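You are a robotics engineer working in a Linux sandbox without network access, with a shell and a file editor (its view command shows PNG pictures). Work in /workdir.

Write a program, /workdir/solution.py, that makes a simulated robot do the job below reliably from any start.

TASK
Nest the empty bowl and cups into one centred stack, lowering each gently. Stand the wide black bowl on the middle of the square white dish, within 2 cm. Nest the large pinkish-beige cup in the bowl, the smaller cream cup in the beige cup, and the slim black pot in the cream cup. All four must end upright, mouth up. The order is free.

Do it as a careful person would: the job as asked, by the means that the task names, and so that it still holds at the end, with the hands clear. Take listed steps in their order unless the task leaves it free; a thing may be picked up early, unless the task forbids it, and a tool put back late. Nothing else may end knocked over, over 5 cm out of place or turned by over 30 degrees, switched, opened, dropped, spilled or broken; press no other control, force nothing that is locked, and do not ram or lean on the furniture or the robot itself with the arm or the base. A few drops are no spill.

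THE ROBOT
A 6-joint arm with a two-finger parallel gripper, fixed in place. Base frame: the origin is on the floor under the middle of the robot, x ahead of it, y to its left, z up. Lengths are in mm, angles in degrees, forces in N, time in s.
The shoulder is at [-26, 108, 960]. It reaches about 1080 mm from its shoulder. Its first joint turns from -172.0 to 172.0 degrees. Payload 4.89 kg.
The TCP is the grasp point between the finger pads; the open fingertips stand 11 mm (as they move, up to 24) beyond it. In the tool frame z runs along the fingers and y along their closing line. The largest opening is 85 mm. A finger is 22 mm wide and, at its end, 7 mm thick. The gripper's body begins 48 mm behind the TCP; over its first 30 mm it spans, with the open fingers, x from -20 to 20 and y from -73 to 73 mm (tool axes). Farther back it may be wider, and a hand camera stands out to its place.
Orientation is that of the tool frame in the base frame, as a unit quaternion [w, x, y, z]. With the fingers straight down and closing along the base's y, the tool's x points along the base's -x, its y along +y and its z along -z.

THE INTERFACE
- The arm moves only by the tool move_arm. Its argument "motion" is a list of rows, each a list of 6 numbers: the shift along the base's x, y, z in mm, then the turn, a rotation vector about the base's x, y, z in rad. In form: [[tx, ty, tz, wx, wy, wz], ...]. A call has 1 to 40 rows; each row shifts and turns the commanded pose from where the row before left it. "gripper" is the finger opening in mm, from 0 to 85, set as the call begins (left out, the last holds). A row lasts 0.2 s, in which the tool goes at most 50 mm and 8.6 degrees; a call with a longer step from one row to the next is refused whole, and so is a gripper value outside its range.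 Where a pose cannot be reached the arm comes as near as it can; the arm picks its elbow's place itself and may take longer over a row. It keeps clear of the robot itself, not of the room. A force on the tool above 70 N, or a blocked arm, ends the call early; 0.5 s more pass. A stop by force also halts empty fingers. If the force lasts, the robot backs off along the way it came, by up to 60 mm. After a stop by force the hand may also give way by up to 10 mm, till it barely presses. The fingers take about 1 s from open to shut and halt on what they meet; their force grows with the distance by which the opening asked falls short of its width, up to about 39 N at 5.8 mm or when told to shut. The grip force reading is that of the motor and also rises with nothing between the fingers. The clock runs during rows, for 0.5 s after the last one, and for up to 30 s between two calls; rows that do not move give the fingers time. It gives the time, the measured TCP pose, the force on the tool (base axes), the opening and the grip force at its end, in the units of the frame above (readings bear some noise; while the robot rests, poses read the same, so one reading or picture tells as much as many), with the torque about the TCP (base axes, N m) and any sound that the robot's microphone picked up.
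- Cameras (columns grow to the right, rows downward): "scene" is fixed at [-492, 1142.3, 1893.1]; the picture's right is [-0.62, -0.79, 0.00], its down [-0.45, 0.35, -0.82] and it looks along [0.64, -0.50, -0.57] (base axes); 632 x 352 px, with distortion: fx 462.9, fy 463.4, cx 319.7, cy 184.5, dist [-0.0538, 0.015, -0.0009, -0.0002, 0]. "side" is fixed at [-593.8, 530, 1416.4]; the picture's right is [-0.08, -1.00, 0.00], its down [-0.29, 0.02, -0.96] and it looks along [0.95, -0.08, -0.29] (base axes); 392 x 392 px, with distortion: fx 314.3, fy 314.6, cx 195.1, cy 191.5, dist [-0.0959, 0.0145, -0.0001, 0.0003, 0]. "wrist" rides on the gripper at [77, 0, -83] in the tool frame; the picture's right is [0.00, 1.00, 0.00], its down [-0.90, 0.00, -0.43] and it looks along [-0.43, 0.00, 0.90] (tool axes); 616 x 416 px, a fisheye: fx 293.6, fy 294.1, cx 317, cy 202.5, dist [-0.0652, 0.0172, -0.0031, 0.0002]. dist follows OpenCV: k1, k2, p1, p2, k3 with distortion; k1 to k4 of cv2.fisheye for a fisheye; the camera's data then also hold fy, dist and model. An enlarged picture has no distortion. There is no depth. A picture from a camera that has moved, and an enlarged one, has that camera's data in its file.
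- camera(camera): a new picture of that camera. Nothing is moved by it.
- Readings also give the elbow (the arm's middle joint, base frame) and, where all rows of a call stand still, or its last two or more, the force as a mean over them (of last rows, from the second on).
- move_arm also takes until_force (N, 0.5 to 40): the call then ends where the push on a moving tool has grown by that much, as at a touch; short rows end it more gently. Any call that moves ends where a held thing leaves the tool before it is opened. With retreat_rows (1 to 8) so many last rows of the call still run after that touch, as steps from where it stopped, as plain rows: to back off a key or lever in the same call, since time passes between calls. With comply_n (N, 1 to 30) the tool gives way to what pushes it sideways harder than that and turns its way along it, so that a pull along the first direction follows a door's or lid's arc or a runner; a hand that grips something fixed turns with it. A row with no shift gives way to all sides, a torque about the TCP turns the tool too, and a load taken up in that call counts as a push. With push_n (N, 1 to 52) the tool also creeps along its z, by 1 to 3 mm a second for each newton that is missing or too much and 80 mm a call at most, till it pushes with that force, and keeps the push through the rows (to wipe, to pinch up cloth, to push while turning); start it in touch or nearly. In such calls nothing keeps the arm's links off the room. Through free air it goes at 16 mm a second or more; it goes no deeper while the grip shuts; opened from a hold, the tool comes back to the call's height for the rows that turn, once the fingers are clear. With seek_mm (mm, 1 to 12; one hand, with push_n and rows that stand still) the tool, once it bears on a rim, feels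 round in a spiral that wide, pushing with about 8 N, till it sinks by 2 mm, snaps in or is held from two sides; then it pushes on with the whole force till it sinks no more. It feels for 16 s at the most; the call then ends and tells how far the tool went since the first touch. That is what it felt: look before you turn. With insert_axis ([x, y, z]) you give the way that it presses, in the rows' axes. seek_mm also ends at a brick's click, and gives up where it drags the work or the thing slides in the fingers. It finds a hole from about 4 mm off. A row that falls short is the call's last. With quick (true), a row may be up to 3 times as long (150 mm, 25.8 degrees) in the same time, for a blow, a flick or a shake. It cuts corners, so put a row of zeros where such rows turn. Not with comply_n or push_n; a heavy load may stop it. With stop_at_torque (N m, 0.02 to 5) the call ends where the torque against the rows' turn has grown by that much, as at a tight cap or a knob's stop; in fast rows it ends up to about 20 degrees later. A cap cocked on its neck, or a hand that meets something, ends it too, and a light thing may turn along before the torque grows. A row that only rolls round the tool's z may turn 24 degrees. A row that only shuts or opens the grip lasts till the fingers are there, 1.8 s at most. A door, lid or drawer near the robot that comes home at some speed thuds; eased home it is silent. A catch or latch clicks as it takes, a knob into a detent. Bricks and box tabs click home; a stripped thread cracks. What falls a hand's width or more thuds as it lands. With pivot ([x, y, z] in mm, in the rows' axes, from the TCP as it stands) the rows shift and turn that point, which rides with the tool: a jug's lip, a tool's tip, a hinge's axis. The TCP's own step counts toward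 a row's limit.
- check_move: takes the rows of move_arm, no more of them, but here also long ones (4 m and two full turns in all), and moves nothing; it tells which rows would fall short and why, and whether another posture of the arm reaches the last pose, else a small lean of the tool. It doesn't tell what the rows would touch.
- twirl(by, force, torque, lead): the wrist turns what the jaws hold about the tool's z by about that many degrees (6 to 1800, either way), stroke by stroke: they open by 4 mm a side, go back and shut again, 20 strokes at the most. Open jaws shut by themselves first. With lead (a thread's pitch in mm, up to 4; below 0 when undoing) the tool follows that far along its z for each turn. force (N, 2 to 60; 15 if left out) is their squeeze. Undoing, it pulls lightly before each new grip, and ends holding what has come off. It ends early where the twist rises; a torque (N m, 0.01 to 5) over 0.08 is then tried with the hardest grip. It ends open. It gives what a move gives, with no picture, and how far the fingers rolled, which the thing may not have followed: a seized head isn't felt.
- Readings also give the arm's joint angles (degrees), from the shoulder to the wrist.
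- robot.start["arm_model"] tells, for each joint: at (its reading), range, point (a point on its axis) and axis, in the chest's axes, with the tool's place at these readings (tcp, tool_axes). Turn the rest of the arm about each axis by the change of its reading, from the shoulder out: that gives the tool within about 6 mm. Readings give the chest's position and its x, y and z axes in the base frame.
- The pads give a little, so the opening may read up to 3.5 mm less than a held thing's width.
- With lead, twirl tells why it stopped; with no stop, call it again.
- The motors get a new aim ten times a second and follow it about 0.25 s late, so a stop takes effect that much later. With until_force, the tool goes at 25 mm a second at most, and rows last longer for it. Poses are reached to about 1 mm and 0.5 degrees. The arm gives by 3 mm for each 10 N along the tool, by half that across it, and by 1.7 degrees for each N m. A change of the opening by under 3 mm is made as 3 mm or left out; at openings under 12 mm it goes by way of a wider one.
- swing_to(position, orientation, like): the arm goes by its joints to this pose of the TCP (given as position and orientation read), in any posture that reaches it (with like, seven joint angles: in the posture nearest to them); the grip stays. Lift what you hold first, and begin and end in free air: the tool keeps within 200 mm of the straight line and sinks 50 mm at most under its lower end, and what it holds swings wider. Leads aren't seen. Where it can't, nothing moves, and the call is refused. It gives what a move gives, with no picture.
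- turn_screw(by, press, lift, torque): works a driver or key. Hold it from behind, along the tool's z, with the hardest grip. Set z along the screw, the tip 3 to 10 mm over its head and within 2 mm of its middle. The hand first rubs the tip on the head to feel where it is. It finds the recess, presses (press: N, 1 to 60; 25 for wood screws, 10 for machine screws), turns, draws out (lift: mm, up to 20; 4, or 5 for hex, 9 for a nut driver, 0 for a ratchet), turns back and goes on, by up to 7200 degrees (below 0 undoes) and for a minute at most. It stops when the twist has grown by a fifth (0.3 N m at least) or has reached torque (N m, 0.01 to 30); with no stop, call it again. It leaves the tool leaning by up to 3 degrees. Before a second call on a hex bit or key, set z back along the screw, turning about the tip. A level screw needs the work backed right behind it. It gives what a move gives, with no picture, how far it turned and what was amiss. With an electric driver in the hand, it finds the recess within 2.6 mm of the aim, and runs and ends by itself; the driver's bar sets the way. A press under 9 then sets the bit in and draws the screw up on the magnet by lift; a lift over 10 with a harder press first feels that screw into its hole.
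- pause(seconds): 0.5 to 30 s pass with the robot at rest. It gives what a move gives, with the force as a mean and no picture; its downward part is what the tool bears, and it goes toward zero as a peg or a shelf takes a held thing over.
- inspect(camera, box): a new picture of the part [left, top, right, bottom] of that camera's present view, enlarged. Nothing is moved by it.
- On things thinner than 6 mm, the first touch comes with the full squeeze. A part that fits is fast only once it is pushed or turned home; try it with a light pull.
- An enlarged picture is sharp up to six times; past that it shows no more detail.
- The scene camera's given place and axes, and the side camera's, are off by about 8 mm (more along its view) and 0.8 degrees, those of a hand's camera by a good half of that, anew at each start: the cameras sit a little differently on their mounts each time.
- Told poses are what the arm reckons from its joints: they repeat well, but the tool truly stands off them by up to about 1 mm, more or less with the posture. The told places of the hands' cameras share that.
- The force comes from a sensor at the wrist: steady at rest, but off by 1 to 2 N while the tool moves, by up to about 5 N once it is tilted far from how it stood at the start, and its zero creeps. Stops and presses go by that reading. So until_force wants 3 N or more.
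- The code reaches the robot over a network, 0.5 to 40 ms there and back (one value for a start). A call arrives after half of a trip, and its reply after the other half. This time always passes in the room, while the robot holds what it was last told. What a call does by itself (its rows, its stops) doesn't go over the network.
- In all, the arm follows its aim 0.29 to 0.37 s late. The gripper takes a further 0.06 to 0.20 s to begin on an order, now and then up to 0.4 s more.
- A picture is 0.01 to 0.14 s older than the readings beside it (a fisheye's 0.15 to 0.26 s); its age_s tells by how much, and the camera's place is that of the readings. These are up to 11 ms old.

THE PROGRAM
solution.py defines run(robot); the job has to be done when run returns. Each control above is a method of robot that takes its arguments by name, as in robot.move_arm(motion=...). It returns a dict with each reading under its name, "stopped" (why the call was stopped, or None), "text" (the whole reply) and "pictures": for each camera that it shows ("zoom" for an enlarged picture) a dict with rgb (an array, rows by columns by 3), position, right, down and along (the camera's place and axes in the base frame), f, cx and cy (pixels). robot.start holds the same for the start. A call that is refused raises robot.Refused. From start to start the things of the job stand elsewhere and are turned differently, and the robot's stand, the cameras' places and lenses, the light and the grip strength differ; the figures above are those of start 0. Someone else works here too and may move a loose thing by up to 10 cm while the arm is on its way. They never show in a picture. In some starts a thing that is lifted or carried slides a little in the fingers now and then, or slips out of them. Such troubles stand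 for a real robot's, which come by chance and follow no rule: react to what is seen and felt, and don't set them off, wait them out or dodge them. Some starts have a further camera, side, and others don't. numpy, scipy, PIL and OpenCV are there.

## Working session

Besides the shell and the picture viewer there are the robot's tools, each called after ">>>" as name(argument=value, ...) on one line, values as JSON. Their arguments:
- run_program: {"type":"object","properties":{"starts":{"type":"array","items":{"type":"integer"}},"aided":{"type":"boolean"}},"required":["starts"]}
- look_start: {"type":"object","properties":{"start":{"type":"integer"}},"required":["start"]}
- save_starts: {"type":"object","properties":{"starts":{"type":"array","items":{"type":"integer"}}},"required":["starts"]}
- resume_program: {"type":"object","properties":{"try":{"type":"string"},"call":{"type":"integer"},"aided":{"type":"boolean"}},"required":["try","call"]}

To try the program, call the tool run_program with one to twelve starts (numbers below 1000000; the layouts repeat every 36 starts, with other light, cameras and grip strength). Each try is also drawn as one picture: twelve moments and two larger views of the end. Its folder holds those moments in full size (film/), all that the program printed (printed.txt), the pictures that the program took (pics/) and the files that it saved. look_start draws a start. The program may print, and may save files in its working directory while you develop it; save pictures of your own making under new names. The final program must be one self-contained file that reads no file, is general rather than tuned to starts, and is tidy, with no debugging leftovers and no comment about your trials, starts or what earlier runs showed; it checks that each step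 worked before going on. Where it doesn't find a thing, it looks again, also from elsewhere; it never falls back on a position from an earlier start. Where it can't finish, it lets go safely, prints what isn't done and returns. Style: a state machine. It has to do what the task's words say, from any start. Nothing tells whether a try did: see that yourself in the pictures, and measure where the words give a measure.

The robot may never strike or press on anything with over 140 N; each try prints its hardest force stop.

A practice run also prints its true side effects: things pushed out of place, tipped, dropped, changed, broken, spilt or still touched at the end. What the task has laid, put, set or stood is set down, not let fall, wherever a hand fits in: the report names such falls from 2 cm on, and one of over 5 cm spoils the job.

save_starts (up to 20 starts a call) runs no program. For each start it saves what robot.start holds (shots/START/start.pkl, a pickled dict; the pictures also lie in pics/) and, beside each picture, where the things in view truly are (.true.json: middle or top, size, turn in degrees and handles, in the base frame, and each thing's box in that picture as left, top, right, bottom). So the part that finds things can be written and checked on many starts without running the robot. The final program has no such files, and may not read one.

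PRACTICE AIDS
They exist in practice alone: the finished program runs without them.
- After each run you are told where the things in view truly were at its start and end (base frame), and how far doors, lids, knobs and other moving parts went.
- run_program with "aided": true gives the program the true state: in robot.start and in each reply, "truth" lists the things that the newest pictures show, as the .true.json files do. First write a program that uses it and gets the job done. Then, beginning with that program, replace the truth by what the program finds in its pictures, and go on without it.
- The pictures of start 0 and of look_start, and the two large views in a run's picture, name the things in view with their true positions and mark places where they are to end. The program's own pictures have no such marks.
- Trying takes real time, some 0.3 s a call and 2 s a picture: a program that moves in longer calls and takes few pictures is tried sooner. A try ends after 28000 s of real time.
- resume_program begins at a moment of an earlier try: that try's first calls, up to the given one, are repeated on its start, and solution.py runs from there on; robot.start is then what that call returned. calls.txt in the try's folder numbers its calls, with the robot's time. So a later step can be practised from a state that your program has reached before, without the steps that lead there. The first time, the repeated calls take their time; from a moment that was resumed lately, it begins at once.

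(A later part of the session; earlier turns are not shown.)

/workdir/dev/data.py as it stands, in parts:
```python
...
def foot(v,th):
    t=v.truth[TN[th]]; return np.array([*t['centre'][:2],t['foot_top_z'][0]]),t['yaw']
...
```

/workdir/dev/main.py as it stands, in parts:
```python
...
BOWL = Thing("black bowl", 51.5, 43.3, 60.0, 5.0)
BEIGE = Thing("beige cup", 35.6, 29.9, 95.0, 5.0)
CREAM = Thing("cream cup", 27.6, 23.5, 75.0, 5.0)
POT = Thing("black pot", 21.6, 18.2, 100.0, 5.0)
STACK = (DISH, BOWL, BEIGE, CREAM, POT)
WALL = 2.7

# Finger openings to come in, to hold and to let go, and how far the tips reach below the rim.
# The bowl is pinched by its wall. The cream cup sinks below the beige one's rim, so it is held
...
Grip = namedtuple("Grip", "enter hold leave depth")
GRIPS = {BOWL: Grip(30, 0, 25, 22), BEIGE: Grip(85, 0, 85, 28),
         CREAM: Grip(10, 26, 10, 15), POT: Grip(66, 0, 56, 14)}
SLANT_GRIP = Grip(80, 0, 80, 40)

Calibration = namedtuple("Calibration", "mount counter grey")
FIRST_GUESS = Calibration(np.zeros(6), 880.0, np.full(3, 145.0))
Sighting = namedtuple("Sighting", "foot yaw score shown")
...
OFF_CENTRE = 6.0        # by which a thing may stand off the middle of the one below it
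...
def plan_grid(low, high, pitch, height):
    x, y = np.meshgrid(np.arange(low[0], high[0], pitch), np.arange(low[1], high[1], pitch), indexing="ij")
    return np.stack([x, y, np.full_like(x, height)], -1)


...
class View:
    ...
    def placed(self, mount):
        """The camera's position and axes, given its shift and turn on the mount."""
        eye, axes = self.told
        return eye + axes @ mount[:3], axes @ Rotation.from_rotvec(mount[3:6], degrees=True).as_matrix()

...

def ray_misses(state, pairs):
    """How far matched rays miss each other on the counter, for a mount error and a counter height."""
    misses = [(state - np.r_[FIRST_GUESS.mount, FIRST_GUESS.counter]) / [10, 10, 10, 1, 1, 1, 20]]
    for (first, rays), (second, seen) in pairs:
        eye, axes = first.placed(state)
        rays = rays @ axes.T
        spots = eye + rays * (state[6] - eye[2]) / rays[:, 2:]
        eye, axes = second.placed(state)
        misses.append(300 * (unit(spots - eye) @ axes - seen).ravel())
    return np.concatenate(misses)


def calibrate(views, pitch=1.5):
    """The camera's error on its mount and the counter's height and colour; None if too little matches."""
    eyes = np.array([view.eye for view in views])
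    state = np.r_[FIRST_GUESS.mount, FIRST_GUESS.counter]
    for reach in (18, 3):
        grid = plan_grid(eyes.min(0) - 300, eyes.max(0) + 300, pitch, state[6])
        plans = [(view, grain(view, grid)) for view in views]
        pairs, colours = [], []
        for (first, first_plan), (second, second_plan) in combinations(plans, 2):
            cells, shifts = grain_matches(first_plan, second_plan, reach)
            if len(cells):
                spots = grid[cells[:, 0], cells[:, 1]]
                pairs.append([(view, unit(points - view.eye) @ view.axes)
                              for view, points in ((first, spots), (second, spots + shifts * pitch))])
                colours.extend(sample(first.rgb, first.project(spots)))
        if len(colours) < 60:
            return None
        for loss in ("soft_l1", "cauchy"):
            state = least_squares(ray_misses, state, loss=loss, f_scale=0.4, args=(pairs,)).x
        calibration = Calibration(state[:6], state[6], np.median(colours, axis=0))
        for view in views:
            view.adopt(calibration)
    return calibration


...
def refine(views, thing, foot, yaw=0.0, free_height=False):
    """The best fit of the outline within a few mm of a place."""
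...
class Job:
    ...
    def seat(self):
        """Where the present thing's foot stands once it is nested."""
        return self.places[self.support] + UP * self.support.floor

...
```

```bash
cd /workdir && cat dev/main.py | sed -n 451,900p; cat dev/tail.py
```

```text
    def travel(self, goal, step=35.0, **options):
        """A move in an arc round the robot, on which the wrist turns the way that keeps it in range."""
        ends, leans = [], []
        for position, tool in (self.pose, goal):
            azimuth, heading = self.azimuth(position), heading_of(tool)
            ends.append(np.array([azimuth, apart(position, self.shoulder), position[2], wrapped(heading - azimuth)]))
            leans.append(rotation("z", -heading) @ tool)
        change, lean = ends[1] - ends[0], Rotation.from_matrix(leans[1] @ leans[0].T).as_rotvec()
        length = np.linalg.norm([np.radians(change[0]) * max(ends[0][1], ends[1][1]), change[1], change[2]])
        count = int(max(length / step, (abs(change[0] + change[3]) + np.degrees(np.linalg.norm(lean))) / 7.5)) + 1
        path = []
        for share in np.arange(1, count + 1) / count:
            azimuth, radius, height, turn = ends[0] + share * change
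            tool = rotation("z", azimuth + turn) @ Rotation.from_rotvec(share * lean).as_matrix() @ leans[0]
            path.append(Pose(self.polar(azimuth, radius, height), tool))
        return self.follow(path, **options)

    def fingers(self, opening):
        self.reading = self.robot.move_arm(motion=[[0.0] * 6] * 3, gripper=float(opening))


# ---------------------------------------------------------------- the job

class Job:
    """The state machine. Each state is a method that returns the next one."""

    def __init__(self, robot):
        self.robot, self.arm = robot, Arm(robot)
        self.calibration = FIRST_GUESS
        self.places = {}        # each thing's foot, as last seen
        self.vacated = []       # spots on the counter from which things were taken
        self.back = None        # the direction in which the counter's clutter lies
        self.nested = 1         # how many things of STACK are in place, the dish included
        self.visits = Counter()
        self.grip = None        # the grip in use
        self.grasp_pose = None  # the pose in which the thing is taken
        self.held = None        # the held thing's foot in the tool frame
        self.goal = None        # where that foot is to stand

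    def run(self):
        state = self.survey
        try:
            while state:
                self.visits[state, self.nested] += 1
                if self.visits[state, self.nested] > MAX_VISITS:
                    raise Stuck(f"the step '{state.__name__}' keeps failing")
                state = state()
        except (Stuck, self.robot.Refused) as reason:
            self.give_up(reason)

    @property
    def thing(self):
        return STACK[self.nested]

    @property
    def support(self):
        return STACK[self.nested - 1]

    @property
    def seat(self):
        """Where the present thing's foot stands once it is nested."""
        return self.places[self.support] + UP * self.support.floor

    def repeats(self, state):
        """How often the state was entered before, for the present thing."""
        return self.visits[state, self.nested] - 1

    # ---- states

    def survey(self):
        """Looks over everything in reach, from other places each time, and finds what is not nested yet."""
        again = self.repeats(self.survey)
        azimuths = np.arange(-54.0, 70.0, 20.0) + (0, 8, -6)[again % 3]
        if self.arm.azimuth(self.arm.pose.position) > 6:
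            azimuths = azimuths[::-1]
        views = [self.look_out(azimuth, 560 - 40 * (again % 3), 260 + 70 * (k % 2), 80 * (-1) ** (k + again))
                 for k, azimuth in enumerate(azimuths)]
        if self.calibration is FIRST_GUESS:
            self.calibration = calibrate(views) or FIRST_GUESS
        wanted = [thing for thing in (DISH, BEIGE, CREAM, BOWL, POT) if thing in STACK[self.nested:] or self.nested == 1]
        for thing in wanted:
            self.places.pop(thing, None)
        missing = [thing.name for thing in wanted if not self.locate(views, thing, self.arm.shoulder, 1120)]
        if self.calibration is FIRST_GUESS:
            missing.insert(0, "counter's top")
        if missing and again >= 3:
            raise Stuck("I cannot find the " + " and the ".join(missing))
        if missing:
            print("Looking again for the " + " and the ".join(missing))
            return self.survey
        if self.back is None:
            feet = np.array(list(self.places.values()))[:, :2]
            across = np.linalg.svd(feet - feet.mean(0))[2][1]
            self.back = across * np.sign(across @ (feet.mean(0) - self.arm.shoulder[:2]))
        return self.approach

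    def approach(self):
        """Brings the hand over the thing, and makes sure in two pictures where it stands."""
        thing, expected = self.thing, self.places[self.thing]
        self.grip, (position, tool) = self.plan_grasp()
        start = position - 110 * tool[:, 2]
        start[2] = max(start[2], self.calibration.counter + FREE_HEIGHT)
        self.arm.rise(self.calibration.counter + FREE_HEIGHT)
        self.arm.travel(Pose(start, tool), gripper=float(self.grip.enter))
        far = self.look()
        if not self.locate([far], thing, expected, 130, expected[2]):
            return self.search
        if apart(self.places[thing], expected) > 12:
            print(f"The {thing.name} stands {apart(self.places[thing], expected):.0f} mm from where it was")
            return self.approach
        gap = (self.grip.depth + 16) / -tool[2, 2]
        self.arm.straight(position + self.places[thing] - expected - min(gap, 75) * tool[:, 2], tool)
        close = self.look()
        sighting = refine([close], thing, self.places[thing])
        if not convincing(sighting) or apart(sighting.foot, self.places[thing]) > 4:
            self.arm.straight(start)
            return self.approach
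        self.places[thing] = refine([far, close], thing, sighting.foot).foot
        self.grasp_pose = Pose(position + self.places[thing] - expected, tool)
        return self.grasp

    def grasp(self):
        """Goes in gently and closes the grip."""
        if self.arm.straight(*self.grasp_pose, step=5, until_force=5):
            self.arm.fingers(self.grip.hold)
            width = 0 if self.thing is BOWL else 2 * self.thing.top
            if self.grip.hold or (self.pinching() and abs(self.arm.opening - width) < 10):
                position, tool = self.arm.pose
                self.held = (self.places[self.thing] - position) @ tool
                return self.lift
            self.arm.fingers(self.grip.enter)
        print(f"The fingers did not get round the {self.thing.name}")
        self.withdraw()
        return self.search

    def lift(self):
        """Lifts the thing a little, checks the hold, and lifts it clear."""
        origin = self.places[self.thing]
        if not (self.arm.rise(self.arm.pose.position[2] + 25, step=5) and self.holding(self.look())):
            return self.recover
        if self.hold_depth() < 0.45 * self.grip.depth:
            print(f"The {self.thing.name} has slid in the fingers; taking it anew")
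            self.put_down(origin)
            return self.approach
        if not self.arm.rise(self.carry_height(), step=8):
            return self.recover
        if origin[2] < self.calibration.counter + 1:
            self.vacated.append(origin)
        return self.stage if self.grip is SLANT_GRIP else self.carry

    def stage(self):
        """Stands a far thing on a vacated spot, where it can be taken from straight above."""
        spots = [spot for spot in self.vacated
                 if self.arm.reaches(Pose(spot + 230 * UP, tool_axes(self.arm.azimuth(spot))))
                 and self.room(np.r_[spot + 50 * UP, self.thing.top][None], [self.thing]) > 10]
        if not spots:
            raise Stuck(f"I know no free spot on which to take the {self.thing.name} anew")
        spot, tool = self.plan_placing(spots, [self.thing])
        if not self.bring_over(spot, tool) or not self.holding(self.look()):
            return self.recover
        self.put_down(spot)
        return self.approach

    def carry(self):
        """Carries the thing to the stack, and measures both in one picture."""
        expected, again = self.places[self.support], self.repeats(self.carry)
        _, tool = self.plan_placing([self.seat], STACK[:self.nested + 1])
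        lookout = self.lookout(self.seat, tool, self.carry_height() + (0, 50, 100)[again % 3])
        if not (self.arm.rise(self.carry_height(), step=8) and self.arm.travel(lookout, step=20)):
            return self.recover
        view = self.look()
        if not self.holding(view):
            return self.recover
        if not self.locate([view], self.support, expected, 140, expected[2]):
            if again % 3 < 2:
                return self.carry
            print(f"The {self.support.name} is not in sight")
            self.put_down(self.places[self.thing])
            return self.survey
        for lower in STACK[:self.nested - 1]:
            self.places[lower] = self.places[lower] + self.places[self.support] - expected
        if apart(self.places[self.support], expected) > 12:
            print(f"The {self.support.name} stands {apart(self.places[self.support], expected):.0f} mm from where it was")
            return self.carry
        return self.lower

    def lower(self):
        """Lowers the thing until it stands, and lets go only if that is at the height of its seat."""
        if not self.bring_over(self.seat, self.arm.pose.tool):
            return self.recover
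        miss = self.touch_down(self.seat)
        if self.arm.load_left:
            return self.recover
        if miss is None or miss > 4:
            print(f"The {self.thing.name} did not come to rest on its seat; looking again")
            return self.carry
        self.let_go()
        return self.check

    def check(self):
        """Looks into the stack: does the thing stand upright in its middle, at the right height?"""
        thing, seat = self.thing, self.seat
        self.arm.rise(self.calibration.counter + FREE_HEIGHT)
        self.arm.travel(self.lookout(seat, tool_axes(self.arm.azimuth(seat)), seat[2] + 200))
        view = self.look()
        if not self.locate([view], thing, seat, 25, seat[2]):
            return self.search
        off = apart(self.places[thing], seat)
        level = abs(refine([view], thing, self.places[thing], free_height=True).foot[2] - seat[2]) < 5
        if off > OFF_CENTRE or not level:
            print(f"The {thing.name} does not sit well; taking it again")
            return self.approach
        print(f"The {thing.name} stands {off:.1f} mm from the middle of the {self.support.name}")
        self.nested += 1
        return self.approach if self.nested < len(STACK) else self.finish

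    def recover(self):
        """The thing is not in the hand as it should be: gets the hand free and looks for the thing."""
        print(f"The {self.thing.name} has slipped")
        self.robot.pause(seconds=1.5)
        self.arm.fingers(self.grip.hold)
        if self.pinching():
            self.put_down(self.places[self.thing])
            return self.search
        position, tool = self.arm.pose
        self.places[self.thing] = np.r_[(position + tool @ self.held)[:2], self.calibration.counter]
        self.held = None
        return self.check if apart(self.places[self.thing], self.seat) < 25 else self.search

    def search(self):
        """Looks for the thing round its last place, from three sides."""
        last = self.places[self.thing]
        radius = np.clip(apart(last, self.arm.shoulder) - 60, 380, 760)
        views = [self.look_out(self.arm.azimuth(last), radius, height, turn)
                 for height, turn in ((240, 80), (290, 0), (240, -80))]
        return self.approach if self.locate(views, self.thing, last, 280) else self.survey

    def finish(self):
        self.arm.rise(self.calibration.counter + 300)
        print("Done: the bowl, both cups and the pot are nested on the dish")

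    def give_up(self, reason):
        """Sets down what is held, clears the hand and tells what is left."""
        try:
            if self.held is not None:
                self.put_down(self.places[self.thing])
            self.arm.rise(self.calibration.counter + 250)
        except (Stuck, self.robot.Refused) as trouble:
            print(f"The hand could not be cleared: {trouble}")
        left = ", ".join(thing.name for thing in STACK[self.nested:]) or "nothing"
        print(f"Stopped, because {reason}. Not nested: {left}")

    # ---- looking

    def look(self):
        picture = self.robot.camera(camera="wrist")["pictures"]["wrist"]
        return View(picture, self.arm.pose, self.arm.opening, self.calibration)

    def look_out(self, azimuth, radius, height, turn):
        """A view from high up, with the hand leaning outwards and turned about its fingers."""
        self.arm.rise(self.calibration.counter + FREE_HEIGHT)
        tool = rotation("z", azimuth) @ rotation("y", -15.0) @ tool_axes(turn)
        self.arm.travel(Pose(self.arm.polar(azimuth, radius, self.calibration.counter + height), tool))
        return self.look()

    @staticmethod
    def lookout(point, tool, height):
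        """The pose at that height from which the camera sees the point past a held thing."""
        ray, camera = tool[:, 2], tool @ CAMERA
        return Pose(point - camera + ray * (height + camera[2] - point[2]) / ray[2], tool)

    def locate(self, views, thing, centre, radius, height=None):
        """Looks for the thing standing within the radius, and notes its place if it is found."""
        height = self.calibration.counter if height is None else height
        feet = plan_grid(centre - radius, centre + radius, 4.0, height).reshape(-1, 3)
        feet = feet[(apart(feet, centre) < radius) & (apart(feet, self.arm.shoulder) > 200)]
        stacked = STACK[:self.nested + 1] if height > self.calibration.counter + 1 or thing is self.support else ()
        for other, foot in self.places.items():
            if other is not thing and other not in stacked:
                feet = feet[apart(feet, foot) > thing.base + other.base - 5]
        sighting = find(views, thing, feet) if len(feet) else None
        if sighting:
            self.places[thing] = sighting.foot
        return sighting is not None

    def pinching(self):
        """Whether shut fingers are kept apart by something."""
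        return self.grip.hold == 0 and self.arm.opening > 1.0

    def holding(self, view):
        """Whether the thing hangs in the hand. If so, notes just where, and masks it in the view."""
        if self.grip.hold == 0 and not self.pinching():
            return False
        thing, (position, tool) = self.thing, view.hand
        sideways = np.arange(-8.0, 9.0, 4.0)
        feet = position + tool @ self.held + list(product(sideways, sideways, np.arange(-27.0, 13.0, 3.0)))
        best = rate([view], thing, feet, np.eye(3)[None], 2.0, 8)[0].argmax()
        sighting = refine([view], thing, feet[best], free_height=True)
        if sighting.score < 0.8 * MIN_SCORE or sighting.foot[2] < self.places[thing][2] + 4:
            return False
        self.held = (sighting.foot - position) @ tool
        around = np.linspace(0, 2 * np.pi, 32)
        view.hide(sighting.foot + np.r_[ring(thing.base, 0.0, around), ring(thing.top, thing.height, around)])
        return True

    def hold_depth(self):
        """How far the fingertips reach below the held thing's rim."""
        return self.thing.height + (self.arm.pose.tool @ (self.held - UP * fingertip(self.arm.opening)))[2]

    # ---- planning

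    def room(self, balls, ignored):
        """The least gap between the balls and the things."""
        gaps = [np.inf]
        for thing, foot in self.places.items():
            if thing not in ignored:
                beside = np.maximum(apart(balls[:, :3], foot) - footprint(thing), 0)
                above = np.maximum(balls[:, 2] - foot[2] - thing.height, 0)
                gaps.append((np.hypot(beside, above) - balls[:, 3]).min())
        return min(gaps)

    def merit(self, pose, opening, foot, ignored):
        """Favours poses with room round the arm, the hand away from the clutter and the wrist little turned."""
        hand = self.arm.hand_balls(pose, opening)
        room = self.room(np.r_[hand, self.arm.link_balls(pose)], ignored)
        low = hand[hand[:, 2] - hand[:, 3] < self.calibration.counter + 110]
        behind = np.max((low[:, :2] - foot[:2]) @ self.back + low[:, 3], initial=0.0)
        turn = wrapped(heading_of(pose.tool) - self.arm.azimuth(foot))
        return min(room, 25.0) - 0.2 * behind - 0.04 * abs(turn)

    def grasps(self, grip, slant):
        """The poses in which the thing can be taken with that grip and slant of the hand."""
        thing, foot = self.thing, self.places[self.thing]
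        tips = foot + UP * (thing.height - grip.depth)
        for turn in np.arange(-30.0, 31.0, 15.0) if slant else np.arange(-90.0, 91.0, 15.0):
            heading = self.arm.azimuth(foot) + turn
            if thing is BOWL:
                wall = thing.top - WALL / 2 - (thing.top - thing.base) * grip.depth / thing.height
                for side in (1, -1):
                    tool = tool_axes(heading, slant, 7.0 * side)
                    yield Pose(tips + side * wall * tool_axes(heading)[:, 1] - fingertip(0) * tool[:, 2], tool)
            else:
                tool = tool_axes(heading, slant)
                pads = tips + 12 * UP
                yield Pose(pads - (fingertip(grip.hold or 2 * thing.top) - 12) * tool[:, 2], tool)

    def plan_grasp(self):
        """The best grip and pose: from straight above if the arm reaches, else as little slanted as may be."""
        thing, foot = self.thing, self.places[self.thing]
        ignored = STACK[:self.nested + 1] if foot[2] > self.calibration.counter + 1 else [thing]
        options = []
        for slant in np.arange(0.0, 66.0, 5.0):
            grip = SLANT_GRIP if slant and thing is not BOWL else GRIPS[thing]
            cost = 0.5 * slant + 30 * (grip is SLANT_GRIP)
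            options += [(self.merit(pose, grip.enter, foot, ignored) - cost, grip, pose)
                        for pose in self.grasps(grip, slant)
                        if self.arm.reaches(pose) and self.arm.reaches(Pose(pose.position + 35 * UP, pose.tool))]
        if not options:
            raise Stuck(f"the {thing.name} is out of reach")
        return max(options, key=lambda option: option[0])[1:]

    def plan_placing(self, spots, ignored):
        """The best of the spots for the held thing, and the tool's axes for setting it there upright."""
        lean = rotation("z", -heading_of(self.grasp_pose.tool)) @ self.grasp_pose.tool
        options = []
        for spot, turn in product(spots, np.arange(-90.0, 91.0, 15.0)):
            tool = rotation("z", self.arm.azimuth(spot) + turn) @ lean
            pose = Pose(spot - tool @ self.held, tool)
            high = Pose(pose.position + CARRY_HEIGHT * UP, tool)
            if all(map(self.arm.reaches, (pose, high, self.lookout(spot, tool, high.position[2])))):
                options.append((self.merit(pose, self.grip.leave, spot, ignored), spot, tool))
        if not options:
            raise Stuck(f"the place for the {self.thing.name} is out of reach")
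        return max(options, key=lambda option: option[0])[1:]

    # ---- handling

    def carry_height(self):
        """The TCP's height at which the held thing passes over all others."""
        return self.calibration.counter + CARRY_HEIGHT - (self.arm.pose.tool @ self.held)[2]

    def bring_over(self, spot, tool):
        """Carries the held thing to right above a spot; False if it slipped out."""
        above = Pose(np.r_[(spot - tool @ self.held)[:2], self.carry_height()], tool)
        return self.arm.rise(above.position[2], step=8) and self.arm.travel(above, step=20)

    def touch_down(self, spot):
        """Lowers the held thing until it is borne. Tells how high over the spot, or None if nothing bore it."""
        tool = self.arm.pose.tool
        down = spot - tool @ self.held
        free = self.arm.pose.position[2] < down[2] + 10 or self.arm.straight(down + 10 * UP, step=5, until_force=4)
        if free and self.arm.straight(down - 14 * UP, step=1.5, until_force=3):
            return None
        return self.arm.pose.position[2] - down[2]

    def put_down(self, spot):
        """Stands the held thing on a spot and lets go of it."""
        position, tool = self.arm.pose
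        if apart(position + tool @ self.held, spot) > 12:
            self.bring_over(spot, self.grasp_pose.tool)
        self.touch_down(spot)
        self.let_go()
        self.places[self.thing] = spot

    def let_go(self):
        self.arm.fingers(self.grip.leave)
        self.held = None
        self.withdraw()

    def withdraw(self):
        position, tool = self.arm.pose
        self.arm.straight(position - 70 * tool[:, 2], step=10)


def run(robot):
    Job(robot).run()


# ======== development harness (never in the final file)
import pickle as _pk, sys as _sys, time as _time, traceback as _tb
np.set_printoptions(precision=1, suppress=True, linewidth=200)
_TN={DISH:'pill dish',BOWL:'tint bowl',BEIGE:'brush cup',CREAM:'dosing cup',POT:'brush pot'}
class _Proxy:
    def __init__(s,r): s._r=r; s.start=r.start; s.Refused=r.Refused; s.truth={}; s.note(r.start)
    def note(s,x):
        tr=x.get('truth')
        if tr:
            if isinstance(tr,dict): tr=tr.get('things',tr)
            for t in tr:
                if 'centre' in t and 'size' in t: s.truth[t['name']]=t
        return x
    def __getattr__(s,n):
        f=getattr(s._r,n); return lambda **k: s.note(f(**k))
def run(robot):
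    out=_sys.stdout; _sys.stdout=open('log.txt','w',buffering=1)
    rb=_Proxy(robot); job=Job(rb); n=[0]; cur=['']
    def tfoot(th):
        t=rb.truth.get(_TN[th]); return None if t is None else np.array([*t['centre'][:2],t['foot_top_z'][0]])
    look=job.look
    def lk():
        v=look(); name=f'{n[0]:02d}_{cur[0]}'; n[0]+=1
        _pk.dump(dict(pic=v.picture,p=v.hand.position,R=v.hand.tool,opening=v.opening,truth=dict(rb.truth),cal=tuple(job.calibration)),open(name+'.pkl','wb')); cv2.imwrite(name+'.png',v.picture['rgb'][...,::-1]); return v
    job.look=lk
    def wrap(name):
        f=getattr(job,name)
        def g():
            th=STACK[min(job.nested,4)]; cur[0]=name+'_'+th.name.split()[0][:2]+th.name.split()[1]; t0=_time.process_time(); nx=f(); r=job.arm.reading; s=''
            if name=='survey':
                s=f'cal {job.calibration.mount} {job.calibration.counter:.1f} '+' '.join(f'{t.name[6:]}{(job.places[t]-tfoot(t))[:2]}' for t in job.places if tfoot(t) is not None)
                _pk.dump(tuple(job.calibration),open('cal.pk','wb'))
            elif tfoot(th) is not None:
                p,R=job.arm.pose
                if job.held is not None and name in('lift','carry'): s=f'held err {p+R@job.held-tfoot(th)} depth {job.hold_depth():.0f} tilt {rb.truth[_TN[th]]["tilt"]}'
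                elif name in('approach','check','search'): s=f'place err {job.places[th]-tfoot(th)} true {tfoot(th)} tilt {rb.truth[_TN[th]]["tilt"]}'
                if name=='carry' and tfoot(job.support) is not None: s+=f' support err {job.places[job.support]-tfoot(job.support)}'
            print(f'[{r["time"]:5.1f}] {cur[0]:18s}-> {getattr(nx,"__name__",None)!s:9s} p {job.arm.pose.position} op {r["opening"]} {s} cpu {_time.process_time()-t0:.1f} {(r.get("stopped") or "")[:70]}')
            return nx
        g.__name__=name; setattr(job,name,g)
    for name in STATES: wrap(name)
    try: job.run()
    except Exception: _tb.print_exc(file=_sys.stdout); _tb.print_exc(file=out)
STATES='survey approach grasp lift stage carry lower check recover search finish'.split()
```

```bash
cd /workdir && cp dev/main.py dev/main_v0.py && python3 - <<'E'
import re
s=open('dev/main.py').read()
def rep(a,b,n=1):
    global s
    assert s.count(a)>=1,(a,)
    if n: assert s.count(a)==n,(a,s.count(a))
    s=s.replace(a,b)
rep('''WALL = 2.7
''','''WALL = 2.7
COUNTER = 880.0         # height of the top on which they stand
''')
rep('''GRIPS = {BOWL: Grip(30, 0, 25, 22), BEIGE: Grip(85, 0, 85, 28),
         CREAM: Grip(10, 26, 10, 15), POT: Grip(66, 0, 56, 14)}''','''GRIPS = {BOWL: Grip(30, 0, 25, 30), BEIGE: Grip(85, 0, 85, 30),
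         CREAM: Grip(10, 30, 10, 17), POT: Grip(66, 0, 56, 15)}''')
rep('''Calibration = namedtuple("Calibration", "mount counter grey")
FIRST_GUESS = Calibration(np.zeros(6), 880.0, np.full(3, 145.0))''','''Calibration = namedtuple("Calibration", "mount grey")
FIRST_GUESS = Calibration(np.zeros(6), np.full(3, 145.0))''')
rep('''def ray_misses(state, pairs):
    """How far matched rays miss each other on the counter, for a mount error and a counter height."""
    misses = [(state - np.r_[FIRST_GUESS.mount, FIRST_GUESS.counter]) / [10, 10, 10, 1, 1, 1, 20]]
    for (first, rays), (second, seen) in pairs:
        eye, axes = first.placed(state)
        rays = rays @ axes.T
        spots = eye + rays * (state[6] - eye[2]) / rays[:, 2:]
        eye, axes = second.placed(state)''','''def ray_misses(mount, pairs):
    """How far matched rays miss each other on the counter, for an error of the camera's mount."""
    misses = [mount / [10, 10, 10, 1, 1, 1]]
    for (first, rays), (second, seen) in pairs:
        eye, axes = first.placed(mount)
        rays = rays @ axes.T
        spots = eye + rays * (COUNTER - eye[2]) / rays[:, 2:]
        eye, axes = second.placed(mount)''')
rep('''    """The camera's error on its mount and the counter's height and colour; None if too little matches."""
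    eyes = np.array([view.eye for view in views])
    state = np.r_[FIRST_GUESS.mount, FIRST_GUESS.counter]
    for reach in (18, 3):
        grid = plan_grid(eyes.min(0) - 300, eyes.max(0) + 300, pitch, state[6])
''','''    """The camera's error on its mount and the counter's colour; None if too little matches."""
    eyes = np.array([view.eye for view in views])
    grid = plan_grid(eyes.min(0) - 300, eyes.max(0) + 300, pitch, COUNTER)
    mount = FIRST_GUESS.mount
    for reach in (18, 3):
''')
rep('''            state = least_squares(ray_misses, state, loss=loss, f_scale=0.4, args=(pairs,)).x
        calibration = Calibration(state[:6], state[6], np.median(colours, axis=0))''','''            mount = least_squares(ray_misses, mount, loss=loss, f_scale=0.4, args=(pairs,)).x
        calibration = Calibration(mount, np.median(colours, axis=0))''')
rep('mount[3:6]','mount[3:]')
rep('self.calibration.counter','COUNTER',0)
rep('''        level = abs(refine([view], thing, self.places[thing], free_height=True).foot[2] - seat[2]) < 5
        if off > OFF_CENTRE or not level:
''','''        if off > OFF_CENTRE:
''')
rep('''        self.goal = None        # where that foot is to stand
''','')
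open('dev/main.py','w').write(s)
t=open('dev/tail.py').read()
t=t.replace(" {job.calibration.counter:.1f} "," ")
open('dev/tail.py','w').write(t)
E
grep -n "COUNTER" dev/main.py | wc -l; cat dev/main.py dev/tail.py > solution.py; python3 -c "import solution"
```

```text
17
```

>>> run_program(starts=[0,1,18,24,12,14], aided=true)

```text
start 0: the program ran to its end; ended at 267 s after 108 calls; force stops 0; side effects: none; picture: runs/009_start0/film.png
truly, at the start (base frame, mm): tint bowl middle [549.0, 799.0, 910.0], turned 42.0 degrees; pill dish middle [522.0, 438.0, 887.0], turned 49.0 degrees; brush cup middle [497.0, 244.0, 928.0], turned 72.0 degrees; tint bowl top [549.0, 799.0, 885.0], turned 42.0 degrees; dosing cup middle [429.0, -43.0, 918.0], turned 147.0 degrees; brush cup top [497.0, 244.0, 885.0], turned 72.0 degrees; brush pot middle [494.0, 958.0, 930.0], turned -54.0 degrees; dosing cup top [429.0, -43.0, 885.0], turned 147.0 degrees
truly, at the end (base frame, mm): tint bowl middle [522.0, 438.0, 914.0], turned -29.0 degrees; pill dish middle [522.0, 438.0, 887.0], turned 49.0 degrees; brush cup middle [523.0, 437.0, 937.0], turned 70.0 degrees; tint bowl top [522.0, 438.0, 889.0], turned -29.0 degrees; dosing cup middle [523.0, 437.0, 932.0], turned 152.0 degrees; brush cup top [523.0, 437.0, 894.0], turned 70.0 degrees; brush pot middle [524.0, 436.0, 949.0], turned -121.0 degrees; dosing cup top [523.0, 437.0, 899.0], turned 152.0 degrees; nail lamp start button middle [693.0, 665.0, 968.0], slid to -0.0 (shut 0.0, open 3.0); press-on nail holder middle [678.0, 530.0, 894.0], turned -90.0 degrees; felt bit middle [698.0, 412.0, 893.0], turned to -0.0 degrees (shut 0.0, open 360.0); press-on nail holder middle [733.0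, 530.0, 894.0], turned -90.0 degrees; nail buffer middle [698.0, 323.0, 893.0], turned -90.0 degrees; nail buffer switch middle [698.0, 294.0, 911.0], slid to 0.0 (shut 0.0, open 13.0); make-up mirror head middle [928.0, 430.0, 1090.0], turned to 0.0 degrees (shut 0.0, open 30.0); nail lamp middle [723.0, 710.0, 922.0], turned -90.0 degrees
truly, parts that move: nail lamp start button slides from 0 (shut) to 3 (open) mm: -0 at the start, -0 to -0 on the way, -0 at the end; felt bit turns from 0 (shut) to 360 (open) degrees: -0 at the start, -0 to -0 on the way, -0 at the end; nail buffer switch slides from 0 (shut) to 13 (open) mm: 0 at the start, 0 to 0 on the way, 0 at the end; powder compact lid turns from 0 (shut) to 125 (open) degrees: -0 at the start, -0 to -0 on the way, -0 at the end; brush washer start button slides from 0 (shut) to 3 (open) mm: -0 at the start, -0 to -0 on the way, -0 at the end; heated hair brush switch slides from 0 (shut) to 13 (open) mm: -0 at the start, -0 to -0 on the way, -0 at the end; hair dryer switch slides from 0 (shut) to 13 (open) mm: 0 at the start, 0 to 0 on the way, 0 at the end; safety outlet reset button slides from 0 (shut) to 3 (open) mm: -0 at the start, -0 to -0 on the way, -0 at the end

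start 1: the program ran to its end; ended at 261 s after 107 calls; force stops 0; side effects: none; picture: runs/009_start1/film.png
truly, at the start (base frame, mm): tint bowl middle [427.0, 646.0, 910.0], turned -93.0 degrees; pill dish middle [581.0, 425.0, 887.0], turned 93.0 degrees; brush cup middle [433.0, 163.0, 928.0], turned -126.0 degrees; tint bowl top [427.0, 646.0, 885.0], turned -93.0 degrees; dosing cup middle [413.0, 258.0, 918.0], turned 81.0 degrees; brush cup top [433.0, 163.0, 885.0], turned -126.0 degrees; brush pot middle [619.0, 750.0, 930.0], turned 2.0 degrees; dosing cup top [413.0, 258.0, 885.0], turned 81.0 degrees
truly, at the end (base frame, mm): tint bowl middle [581.0, 426.0, 914.0], turned -112.0 degrees; pill dish middle [581.0, 425.0, 887.0], turned 93.0 degrees; brush cup middle [582.0, 428.0, 937.0], turned -116.0 degrees; tint bowl top [581.0, 426.0, 889.0], turned -112.0 degrees; dosing cup middle [581.0, 428.0, 932.0], turned 84.0 degrees; brush cup top [582.0, 428.0, 894.0], turned -116.0 degrees; brush pot middle [582.0, 429.0, 949.0], turned -42.0 degrees; dosing cup top [581.0, 428.0, 899.0], turned 84.0 degrees; nail lamp start button middle [693.0, 615.0, 968.0], slid to -0.0 (shut 0.0, open 3.0); press-on nail holder middle [678.0, 480.0, 894.0], turned -90.0 degrees; press-on nail holder middle [733.0, 480.0, 894.0], turned -90.0 degrees; felt bit middle [698.0, 362.0, 893.0], turned to -0.0 degrees (shut 0.0, open 360.0); make-up mirror head middle [928.0, 380.0, 1090.0], turned to 0.0 degrees (shut 0.0, open 30.0); nail lamp middle [723.0, 660.0, 922.0], turned -90.0 degrees; nail buffer middle [698.0, 273.0, 893.0], turned -90.0 degrees; nail buffer switch middle [698.0, 244.0, 911.0], slid to 0.0 (shut 0.0,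 open 13.0)
truly, parts that move: nail lamp start button slides from 0 (shut) to 3 (open) mm: -0 at the start, -0 to -0 on the way, -0 at the end; felt bit turns from 0 (shut) to 360 (open) degrees: -0 at the start, -0 to -0 on the way, -0 at the end; nail buffer switch slides from 0 (shut) to 13 (open) mm: 0 at the start, 0 to 0 on the way, 0 at the end; powder compact lid turns from 0 (shut) to 125 (open) degrees: -0 at the start, -0 to -0 on the way, -0 at the end; make-up mirror head turns from 0 (shut) to 30 (open) degrees: 0 at the start, 0 to 0 on the way, 0 at the end; brush washer start button slides from 0 (shut) to 3 (open) mm: -0 at the start, -0 to -0 on the way, -0 at the end; scrub disc turns from 0 (shut) to 360 (open) degrees: -0 at the start, -0 to -0 on the way, -0 at the end; heated hair brush switch slides from 0 (shut) to 13 (open) mm: -0 at the start, -0 to -0 on the way, -0 at the end

start 18: the program ran to its end; ended at 392 s after 135 calls; force stops 0; side effects: dose cup tipped; picture: runs/009_start18/film.png
truly, at the start (base frame, mm): tint bowl middle [943.0, 46.0, 910.0], turned -116.0 degrees; pill dish middle [703.0, 28.0, 887.0], turned 44.0 degrees; brush cup middle [528.0, -212.0, 928.0], turned 51.0 degrees; tint bowl top [943.0, 46.0, 885.0], turned -116.0 degrees; dosing cup middle [314.0, -492.0, 918.0], turned -49.0 degrees; brush cup top [528.0, -212.0, 885.0], turned 51.0 degrees; brush pot middle [1085.0, 155.0, 930.0], turned -71.0 degrees; dosing cup top [314.0, -492.0, 885.0], turned -49.0 degrees; heated hair brush switch middle [479.0, -579.0, 916.0], slid to -0.0 (shut 0.0, open 13.0); heated hair brush middle [543.0, -515.0, 901.0], turned -135.0 degrees
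truly, at the end (base frame, mm): tint bowl middle [702.0, 28.0, 914.0], turned -137.0 degrees; pill dish middle [703.0, 28.0, 887.0], turned 44.0 degrees; brush cup middle [703.0, 28.0, 937.0], turned 65.0 degrees; tint bowl top [702.0, 28.0, 889.0], turned -137.0 degrees; dosing cup middle [361.0, -519.0, 905.0], turned -25.0 degrees; brush cup top [703.0, 28.0, 894.0], turned 65.0 degrees; brush pot middle [1085.0, 155.0, 930.0], turned -71.0 degrees; dosing cup top [373.0, -489.0, 904.0], turned -25.0 degrees; heated hair brush switch middle [479.0, -579.0, 916.0], slid to -0.0 (shut 0.0, open 13.0); heated hair brush middle [543.0, -515.0, 901.0], turned -135.0 degrees; heat mat middle [543.0, -515.0, 881.0], turned -135.0 degrees; wig stand middle [550.0, -762.0, 1048.0], turned -135.0 degrees; comb middle [341.0, -695.0, 883.0], turned -135.0 degrees; wig middle [556.0, -768.0, 1121.0], turned -135.0 degrees; nail buffer switch middle [701.0, -356.0, 911.0], slid to 0.0 (shut 0.0, open 13.0); nail buffer middle [722.0, -336.0, 893.0], turned -135.0 degrees
truly, parts that move: heated hair brush switch slides from 0 (shut) to 13 (open) mm: -0 at the start, -0 to -0 on the way, -0 at the end; brush washer start button slides from 0 (shut) to 3 (open) mm: -0 at the start, -0 to -0 on the way, -0 at the end; nail buffer switch slides from 0 (shut) to 13 (open) mm: 0 at the start, 0 to 0 on the way, 0 at the end; felt bit turns from 0 (shut) to 360 (open) degrees: -0 at the start, -0 to -0 on the way, -0 at the end; powder compact lid turns from 0 (shut) to 125 (open) degrees: -0 at the start, -0 to -0 on the way, -0 at the end; nail lamp start button slides from 0 (shut) to 3 (open) mm: -0 at the start, -0 to -0 on the way, -0 at the end; top right vanity bench drawer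 slides from 0 (shut) to 615 (open) mm: 0 at the start, 0 to 0 on the way, 0 at the end

start 24: the program ran to its end; ended at 265 s after 115 calls; force stops 0; side effects: none; picture: runs/009_start24/film.png
truly, at the start (base frame, mm): tint bowl middle [643.0, 648.0, 910.0], turned -92.0 degrees; pill dish middle [576.0, 322.0, 887.0], turned -138.0 degrees; brush cup middle [629.0, 66.0, 928.0], turned -98.0 degrees; dosing cup middle [504.0, 65.0, 918.0], turned -105.0 degrees; brush cup top [629.0, 66.0, 885.0], turned -98.0 degrees; brush pot middle [565.0, 851.0, 930.0], turned 111.0 degrees; dosing cup top [504.0, 65.0, 885.0], turned -105.0 degrees
truly, at the end (base frame, mm): tint bowl middle [576.0, 322.0, 914.0], turned -111.0 degrees; pill dish middle [576.0, 322.0, 887.0], turned -138.0 degrees; brush cup middle [578.0, 322.0, 937.0], turned -103.0 degrees; tint bowl top [576.0, 322.0, 889.0], turned -111.0 degrees; dosing cup middle [578.0, 322.0, 932.0], turned -111.0 degrees; brush cup top [578.0, 322.0, 894.0], turned -103.0 degrees; brush pot middle [579.0, 322.0, 949.0], turned 74.0 degrees; dosing cup top [578.0, 322.0, 899.0], turned -111.0 degrees; felt bit middle [748.0, 362.0, 893.0], turned to -0.0 degrees (shut 0.0, open 360.0); nail buffer switch middle [748.0, 244.0, 911.0], slid to 0.0 (shut 0.0, open 13.0); nail buffer middle [748.0, 273.0, 893.0], turned -90.0 degrees; press-on nail holder middle [728.0, 480.0, 894.0], turned -90.0 degrees; press-on nail holder middle [783.0, 480.0, 894.0], turned -90.0 degrees; make-up mirror head middle [978.0, 380.0, 1090.0], turned to 0.0 degrees (shut 0.0, open 30.0); powder compact lid middle [853.0, 230.0, 895.0], turned to -0.0 degrees (shut 0.0, open 125.0); powder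 compact middle [853.0, 230.0, 885.0], turned -82.0 degrees
truly, parts that move: nail lamp start button slides from 0 (shut) to 3 (open) mm: -0 at the start, -0 to -0 on the way, -0 at the end; felt bit turns from 0 (shut) to 360 (open) degrees: -0 at the start, -0 to -0 on the way, -0 at the end; nail buffer switch slides from 0 (shut) to 13 (open) mm: 0 at the start, 0 to 0 on the way, 0 at the end; powder compact lid turns from 0 (shut) to 125 (open) degrees: -0 at the start, -0 to -0 on the way, -0 at the end; heated hair brush switch slides from 0 (shut) to 13 (open) mm: -0 at the start, -0 to -0 on the way, -0 at the end; brush washer start button slides from 0 (shut) to 3 (open) mm: -0 at the start, -0 to -0 on the way, -0 at the end; safety outlet test button slides from 0 (shut) to 3 (open) mm: -0 at the start, -0 to -0 on the way, -0 at the end; safety outlet reset button slides from 0 (shut) to 3 (open) mm: -0 at the start, -0 to -0 on the way, -0 at the end

start 12: the program ran to its end; ended at 269 s after 115 calls; force stops 0; side effects: none; picture: runs/009_start12/film.png
truly, at the start (base frame, mm): tint bowl middle [506.0, 605.0, 910.0], turned 61.0 degrees; pill dish middle [413.0, 428.0, 887.0], turned 117.0 degrees; brush cup middle [502.0, 280.0, 928.0], turned 96.0 degrees; tint bowl top [506.0, 605.0, 885.0], turned 61.0 degrees; dosing cup middle [412.0, 247.0, 918.0], turned -81.0 degrees; brush cup top [502.0, 280.0, 885.0], turned 96.0 degrees; brush pot middle [449.0, 942.0, 930.0], turned -69.0 degrees; dosing cup top [412.0, 247.0, 885.0], turned -81.0 degrees
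truly, at the end (base frame, mm): tint bowl middle [413.0, 428.0, 914.0], turned 51.0 degrees; pill dish middle [413.0, 428.0, 887.0], turned 117.0 degrees; brush cup middle [414.0, 430.0, 937.0], turned 104.0 degrees; tint bowl top [413.0, 428.0, 889.0], turned 51.0 degrees; dosing cup middle [415.0, 430.0, 932.0], turned -34.0 degrees; brush cup top [414.0, 430.0, 894.0], turned 104.0 degrees; brush pot middle [417.0, 429.0, 949.0], turned -136.0 degrees; dosing cup top [415.0, 430.0, 899.0], turned -34.0 degrees; nail lamp start button middle [643.0, 665.0, 968.0], slid to -0.0 (shut 0.0, open 3.0); press-on nail holder middle [628.0, 530.0, 894.0], turned -90.0 degrees; felt bit middle [648.0, 412.0, 893.0], turned to -0.0 degrees (shut 0.0, open 360.0); press-on nail holder middle [683.0, 530.0, 894.0], turned -90.0 degrees; nail buffer middle [648.0, 323.0, 893.0], turned -90.0 degrees; nail buffer switch middle [648.0, 294.0, 911.0], slid to 0.0 (shut 0.0, open 13.0); nail lamp middle [673.0, 710.0, 922.0], turned -90.0 degrees; make-up mirror head middle [878.0, 430.0, 1090.0], turned to 0.0 degrees (shut 0.0, open 30.0)
truly, parts that move: nail lamp start button slides from 0 (shut) to 3 (open) mm: -0 at the start, -0 to -0 on the way, -0 at the end; felt bit turns from 0 (shut) to 360 (open) degrees: -0 at the start, -0 to -0 on the way, -0 at the end; nail buffer switch slides from 0 (shut) to 13 (open) mm: 0 at the start, 0 to 0 on the way, 0 at the end; make-up mirror head turns from 0 (shut) to 30 (open) degrees: 0 at the start, 0 to 0 on the way, 0 at the end; powder compact lid turns from 0 (shut) to 125 (open) degrees: -0 at the start, -0 to -0 on the way, -0 at the end; brush washer start button slides from 0 (shut) to 3 (open) mm: -0 at the start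, -0 to -0 on the way, -0 at the end; heated hair brush switch slides from 0 (shut) to 13 (open) mm: -0 at the start, -0 to -0 on the way, -0 at the end; scrub disc turns from 0 (shut) to 360 (open) degrees: -0 at the start, -0 to -0 on the way, -0 at the end

start 14: the program ran to its end; ended at 303 s after 128 calls; force stops 0; side effects: none; picture: runs/009_start14/film.png
truly, at the start (base frame, mm): tint bowl middle [483.0, 808.0, 910.0], turned 122.0 degrees; pill dish middle [488.0, 245.0, 887.0], turned -85.0 degrees; brush cup middle [372.0, 245.0, 928.0], turned -102.0 degrees; tint bowl top [483.0, 808.0, 885.0], turned 122.0 degrees; dosing cup middle [384.0, -28.0, 918.0], turned 32.0 degrees; brush cup top [372.0, 245.0, 885.0], turned -102.0 degrees; brush pot middle [361.0, 937.0, 930.0], turned 15.0 degrees; dosing cup top [384.0, -28.0, 885.0], turned 32.0 degrees
truly, at the end (base frame, mm): tint bowl middle [487.0, 245.0, 914.0], turned 65.0 degrees; pill dish middle [488.0, 245.0, 887.0], turned -85.0 degrees; brush cup middle [487.0, 244.0, 937.0], turned -108.0 degrees; tint bowl top [487.0, 245.0, 889.0], turned 65.0 degrees; dosing cup middle [487.0, 244.0, 932.0], turned 37.0 degrees; brush cup top [487.0, 244.0, 894.0], turned -108.0 degrees; brush pot middle [487.0, 242.0, 949.0], turned -36.0 degrees; dosing cup top [487.0, 244.0, 899.0], turned 37.0 degrees; nail buffer switch middle [648.0, 294.0, 911.0], slid to 0.0 (shut 0.0, open 13.0); nail buffer middle [648.0, 323.0, 893.0], turned -90.0 degrees; felt bit middle [648.0, 412.0, 893.0], turned to -0.0 degrees (shut 0.0, open 360.0); powder compact lid middle [753.0, 280.0, 895.0], turned to -0.0 degrees (shut 0.0, open 125.0); heated hair brush middle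 [648.0, 70.0, 901.0], turned -90.0 degrees; powder compact middle [753.0, 280.0, 885.0], turned -82.0 degrees; make-up mirror head middle [878.0, 430.0, 1090.0], turned to 0.0 degrees (shut 0.0, open 30.0); heat mat middle [648.0, 70.0, 881.0], turned -90.0 degrees
truly, parts that move: nail lamp start button slides from 0 (shut) to 3 (open) mm: -0 at the start, -0 to -0 on the way, -0 at the end; felt bit turns from 0 (shut) to 360 (open) degrees: -0 at the start, -0 to -0 on the way, -0 at the end; nail buffer switch slides from 0 (shut) to 13 (open) mm: 0 at the start, 0 to 0 on the way, 0 at the end; make-up mirror head turns from 0 (shut) to 30 (open) degrees: 0 at the start, 0 to 0 on the way, 0 at the end; powder compact lid turns from 0 (shut) to 125 (open) degrees: -0 at the start, -0 to -0 on the way, -0 at the end; brush washer start button slides from 0 (shut) to 3 (open) mm: -0 at the start, -0 to -0 on the way, -0 at the end; heated hair brush switch slides from 0 (shut) to 13 (open) mm: -0 at the start, -0 to -0 on the way, -0 at the end; scrub disc turns from 0 (shut) to 360 (open) degrees: -0 at the start, -0 to -0 on the way, -0 at the end
```

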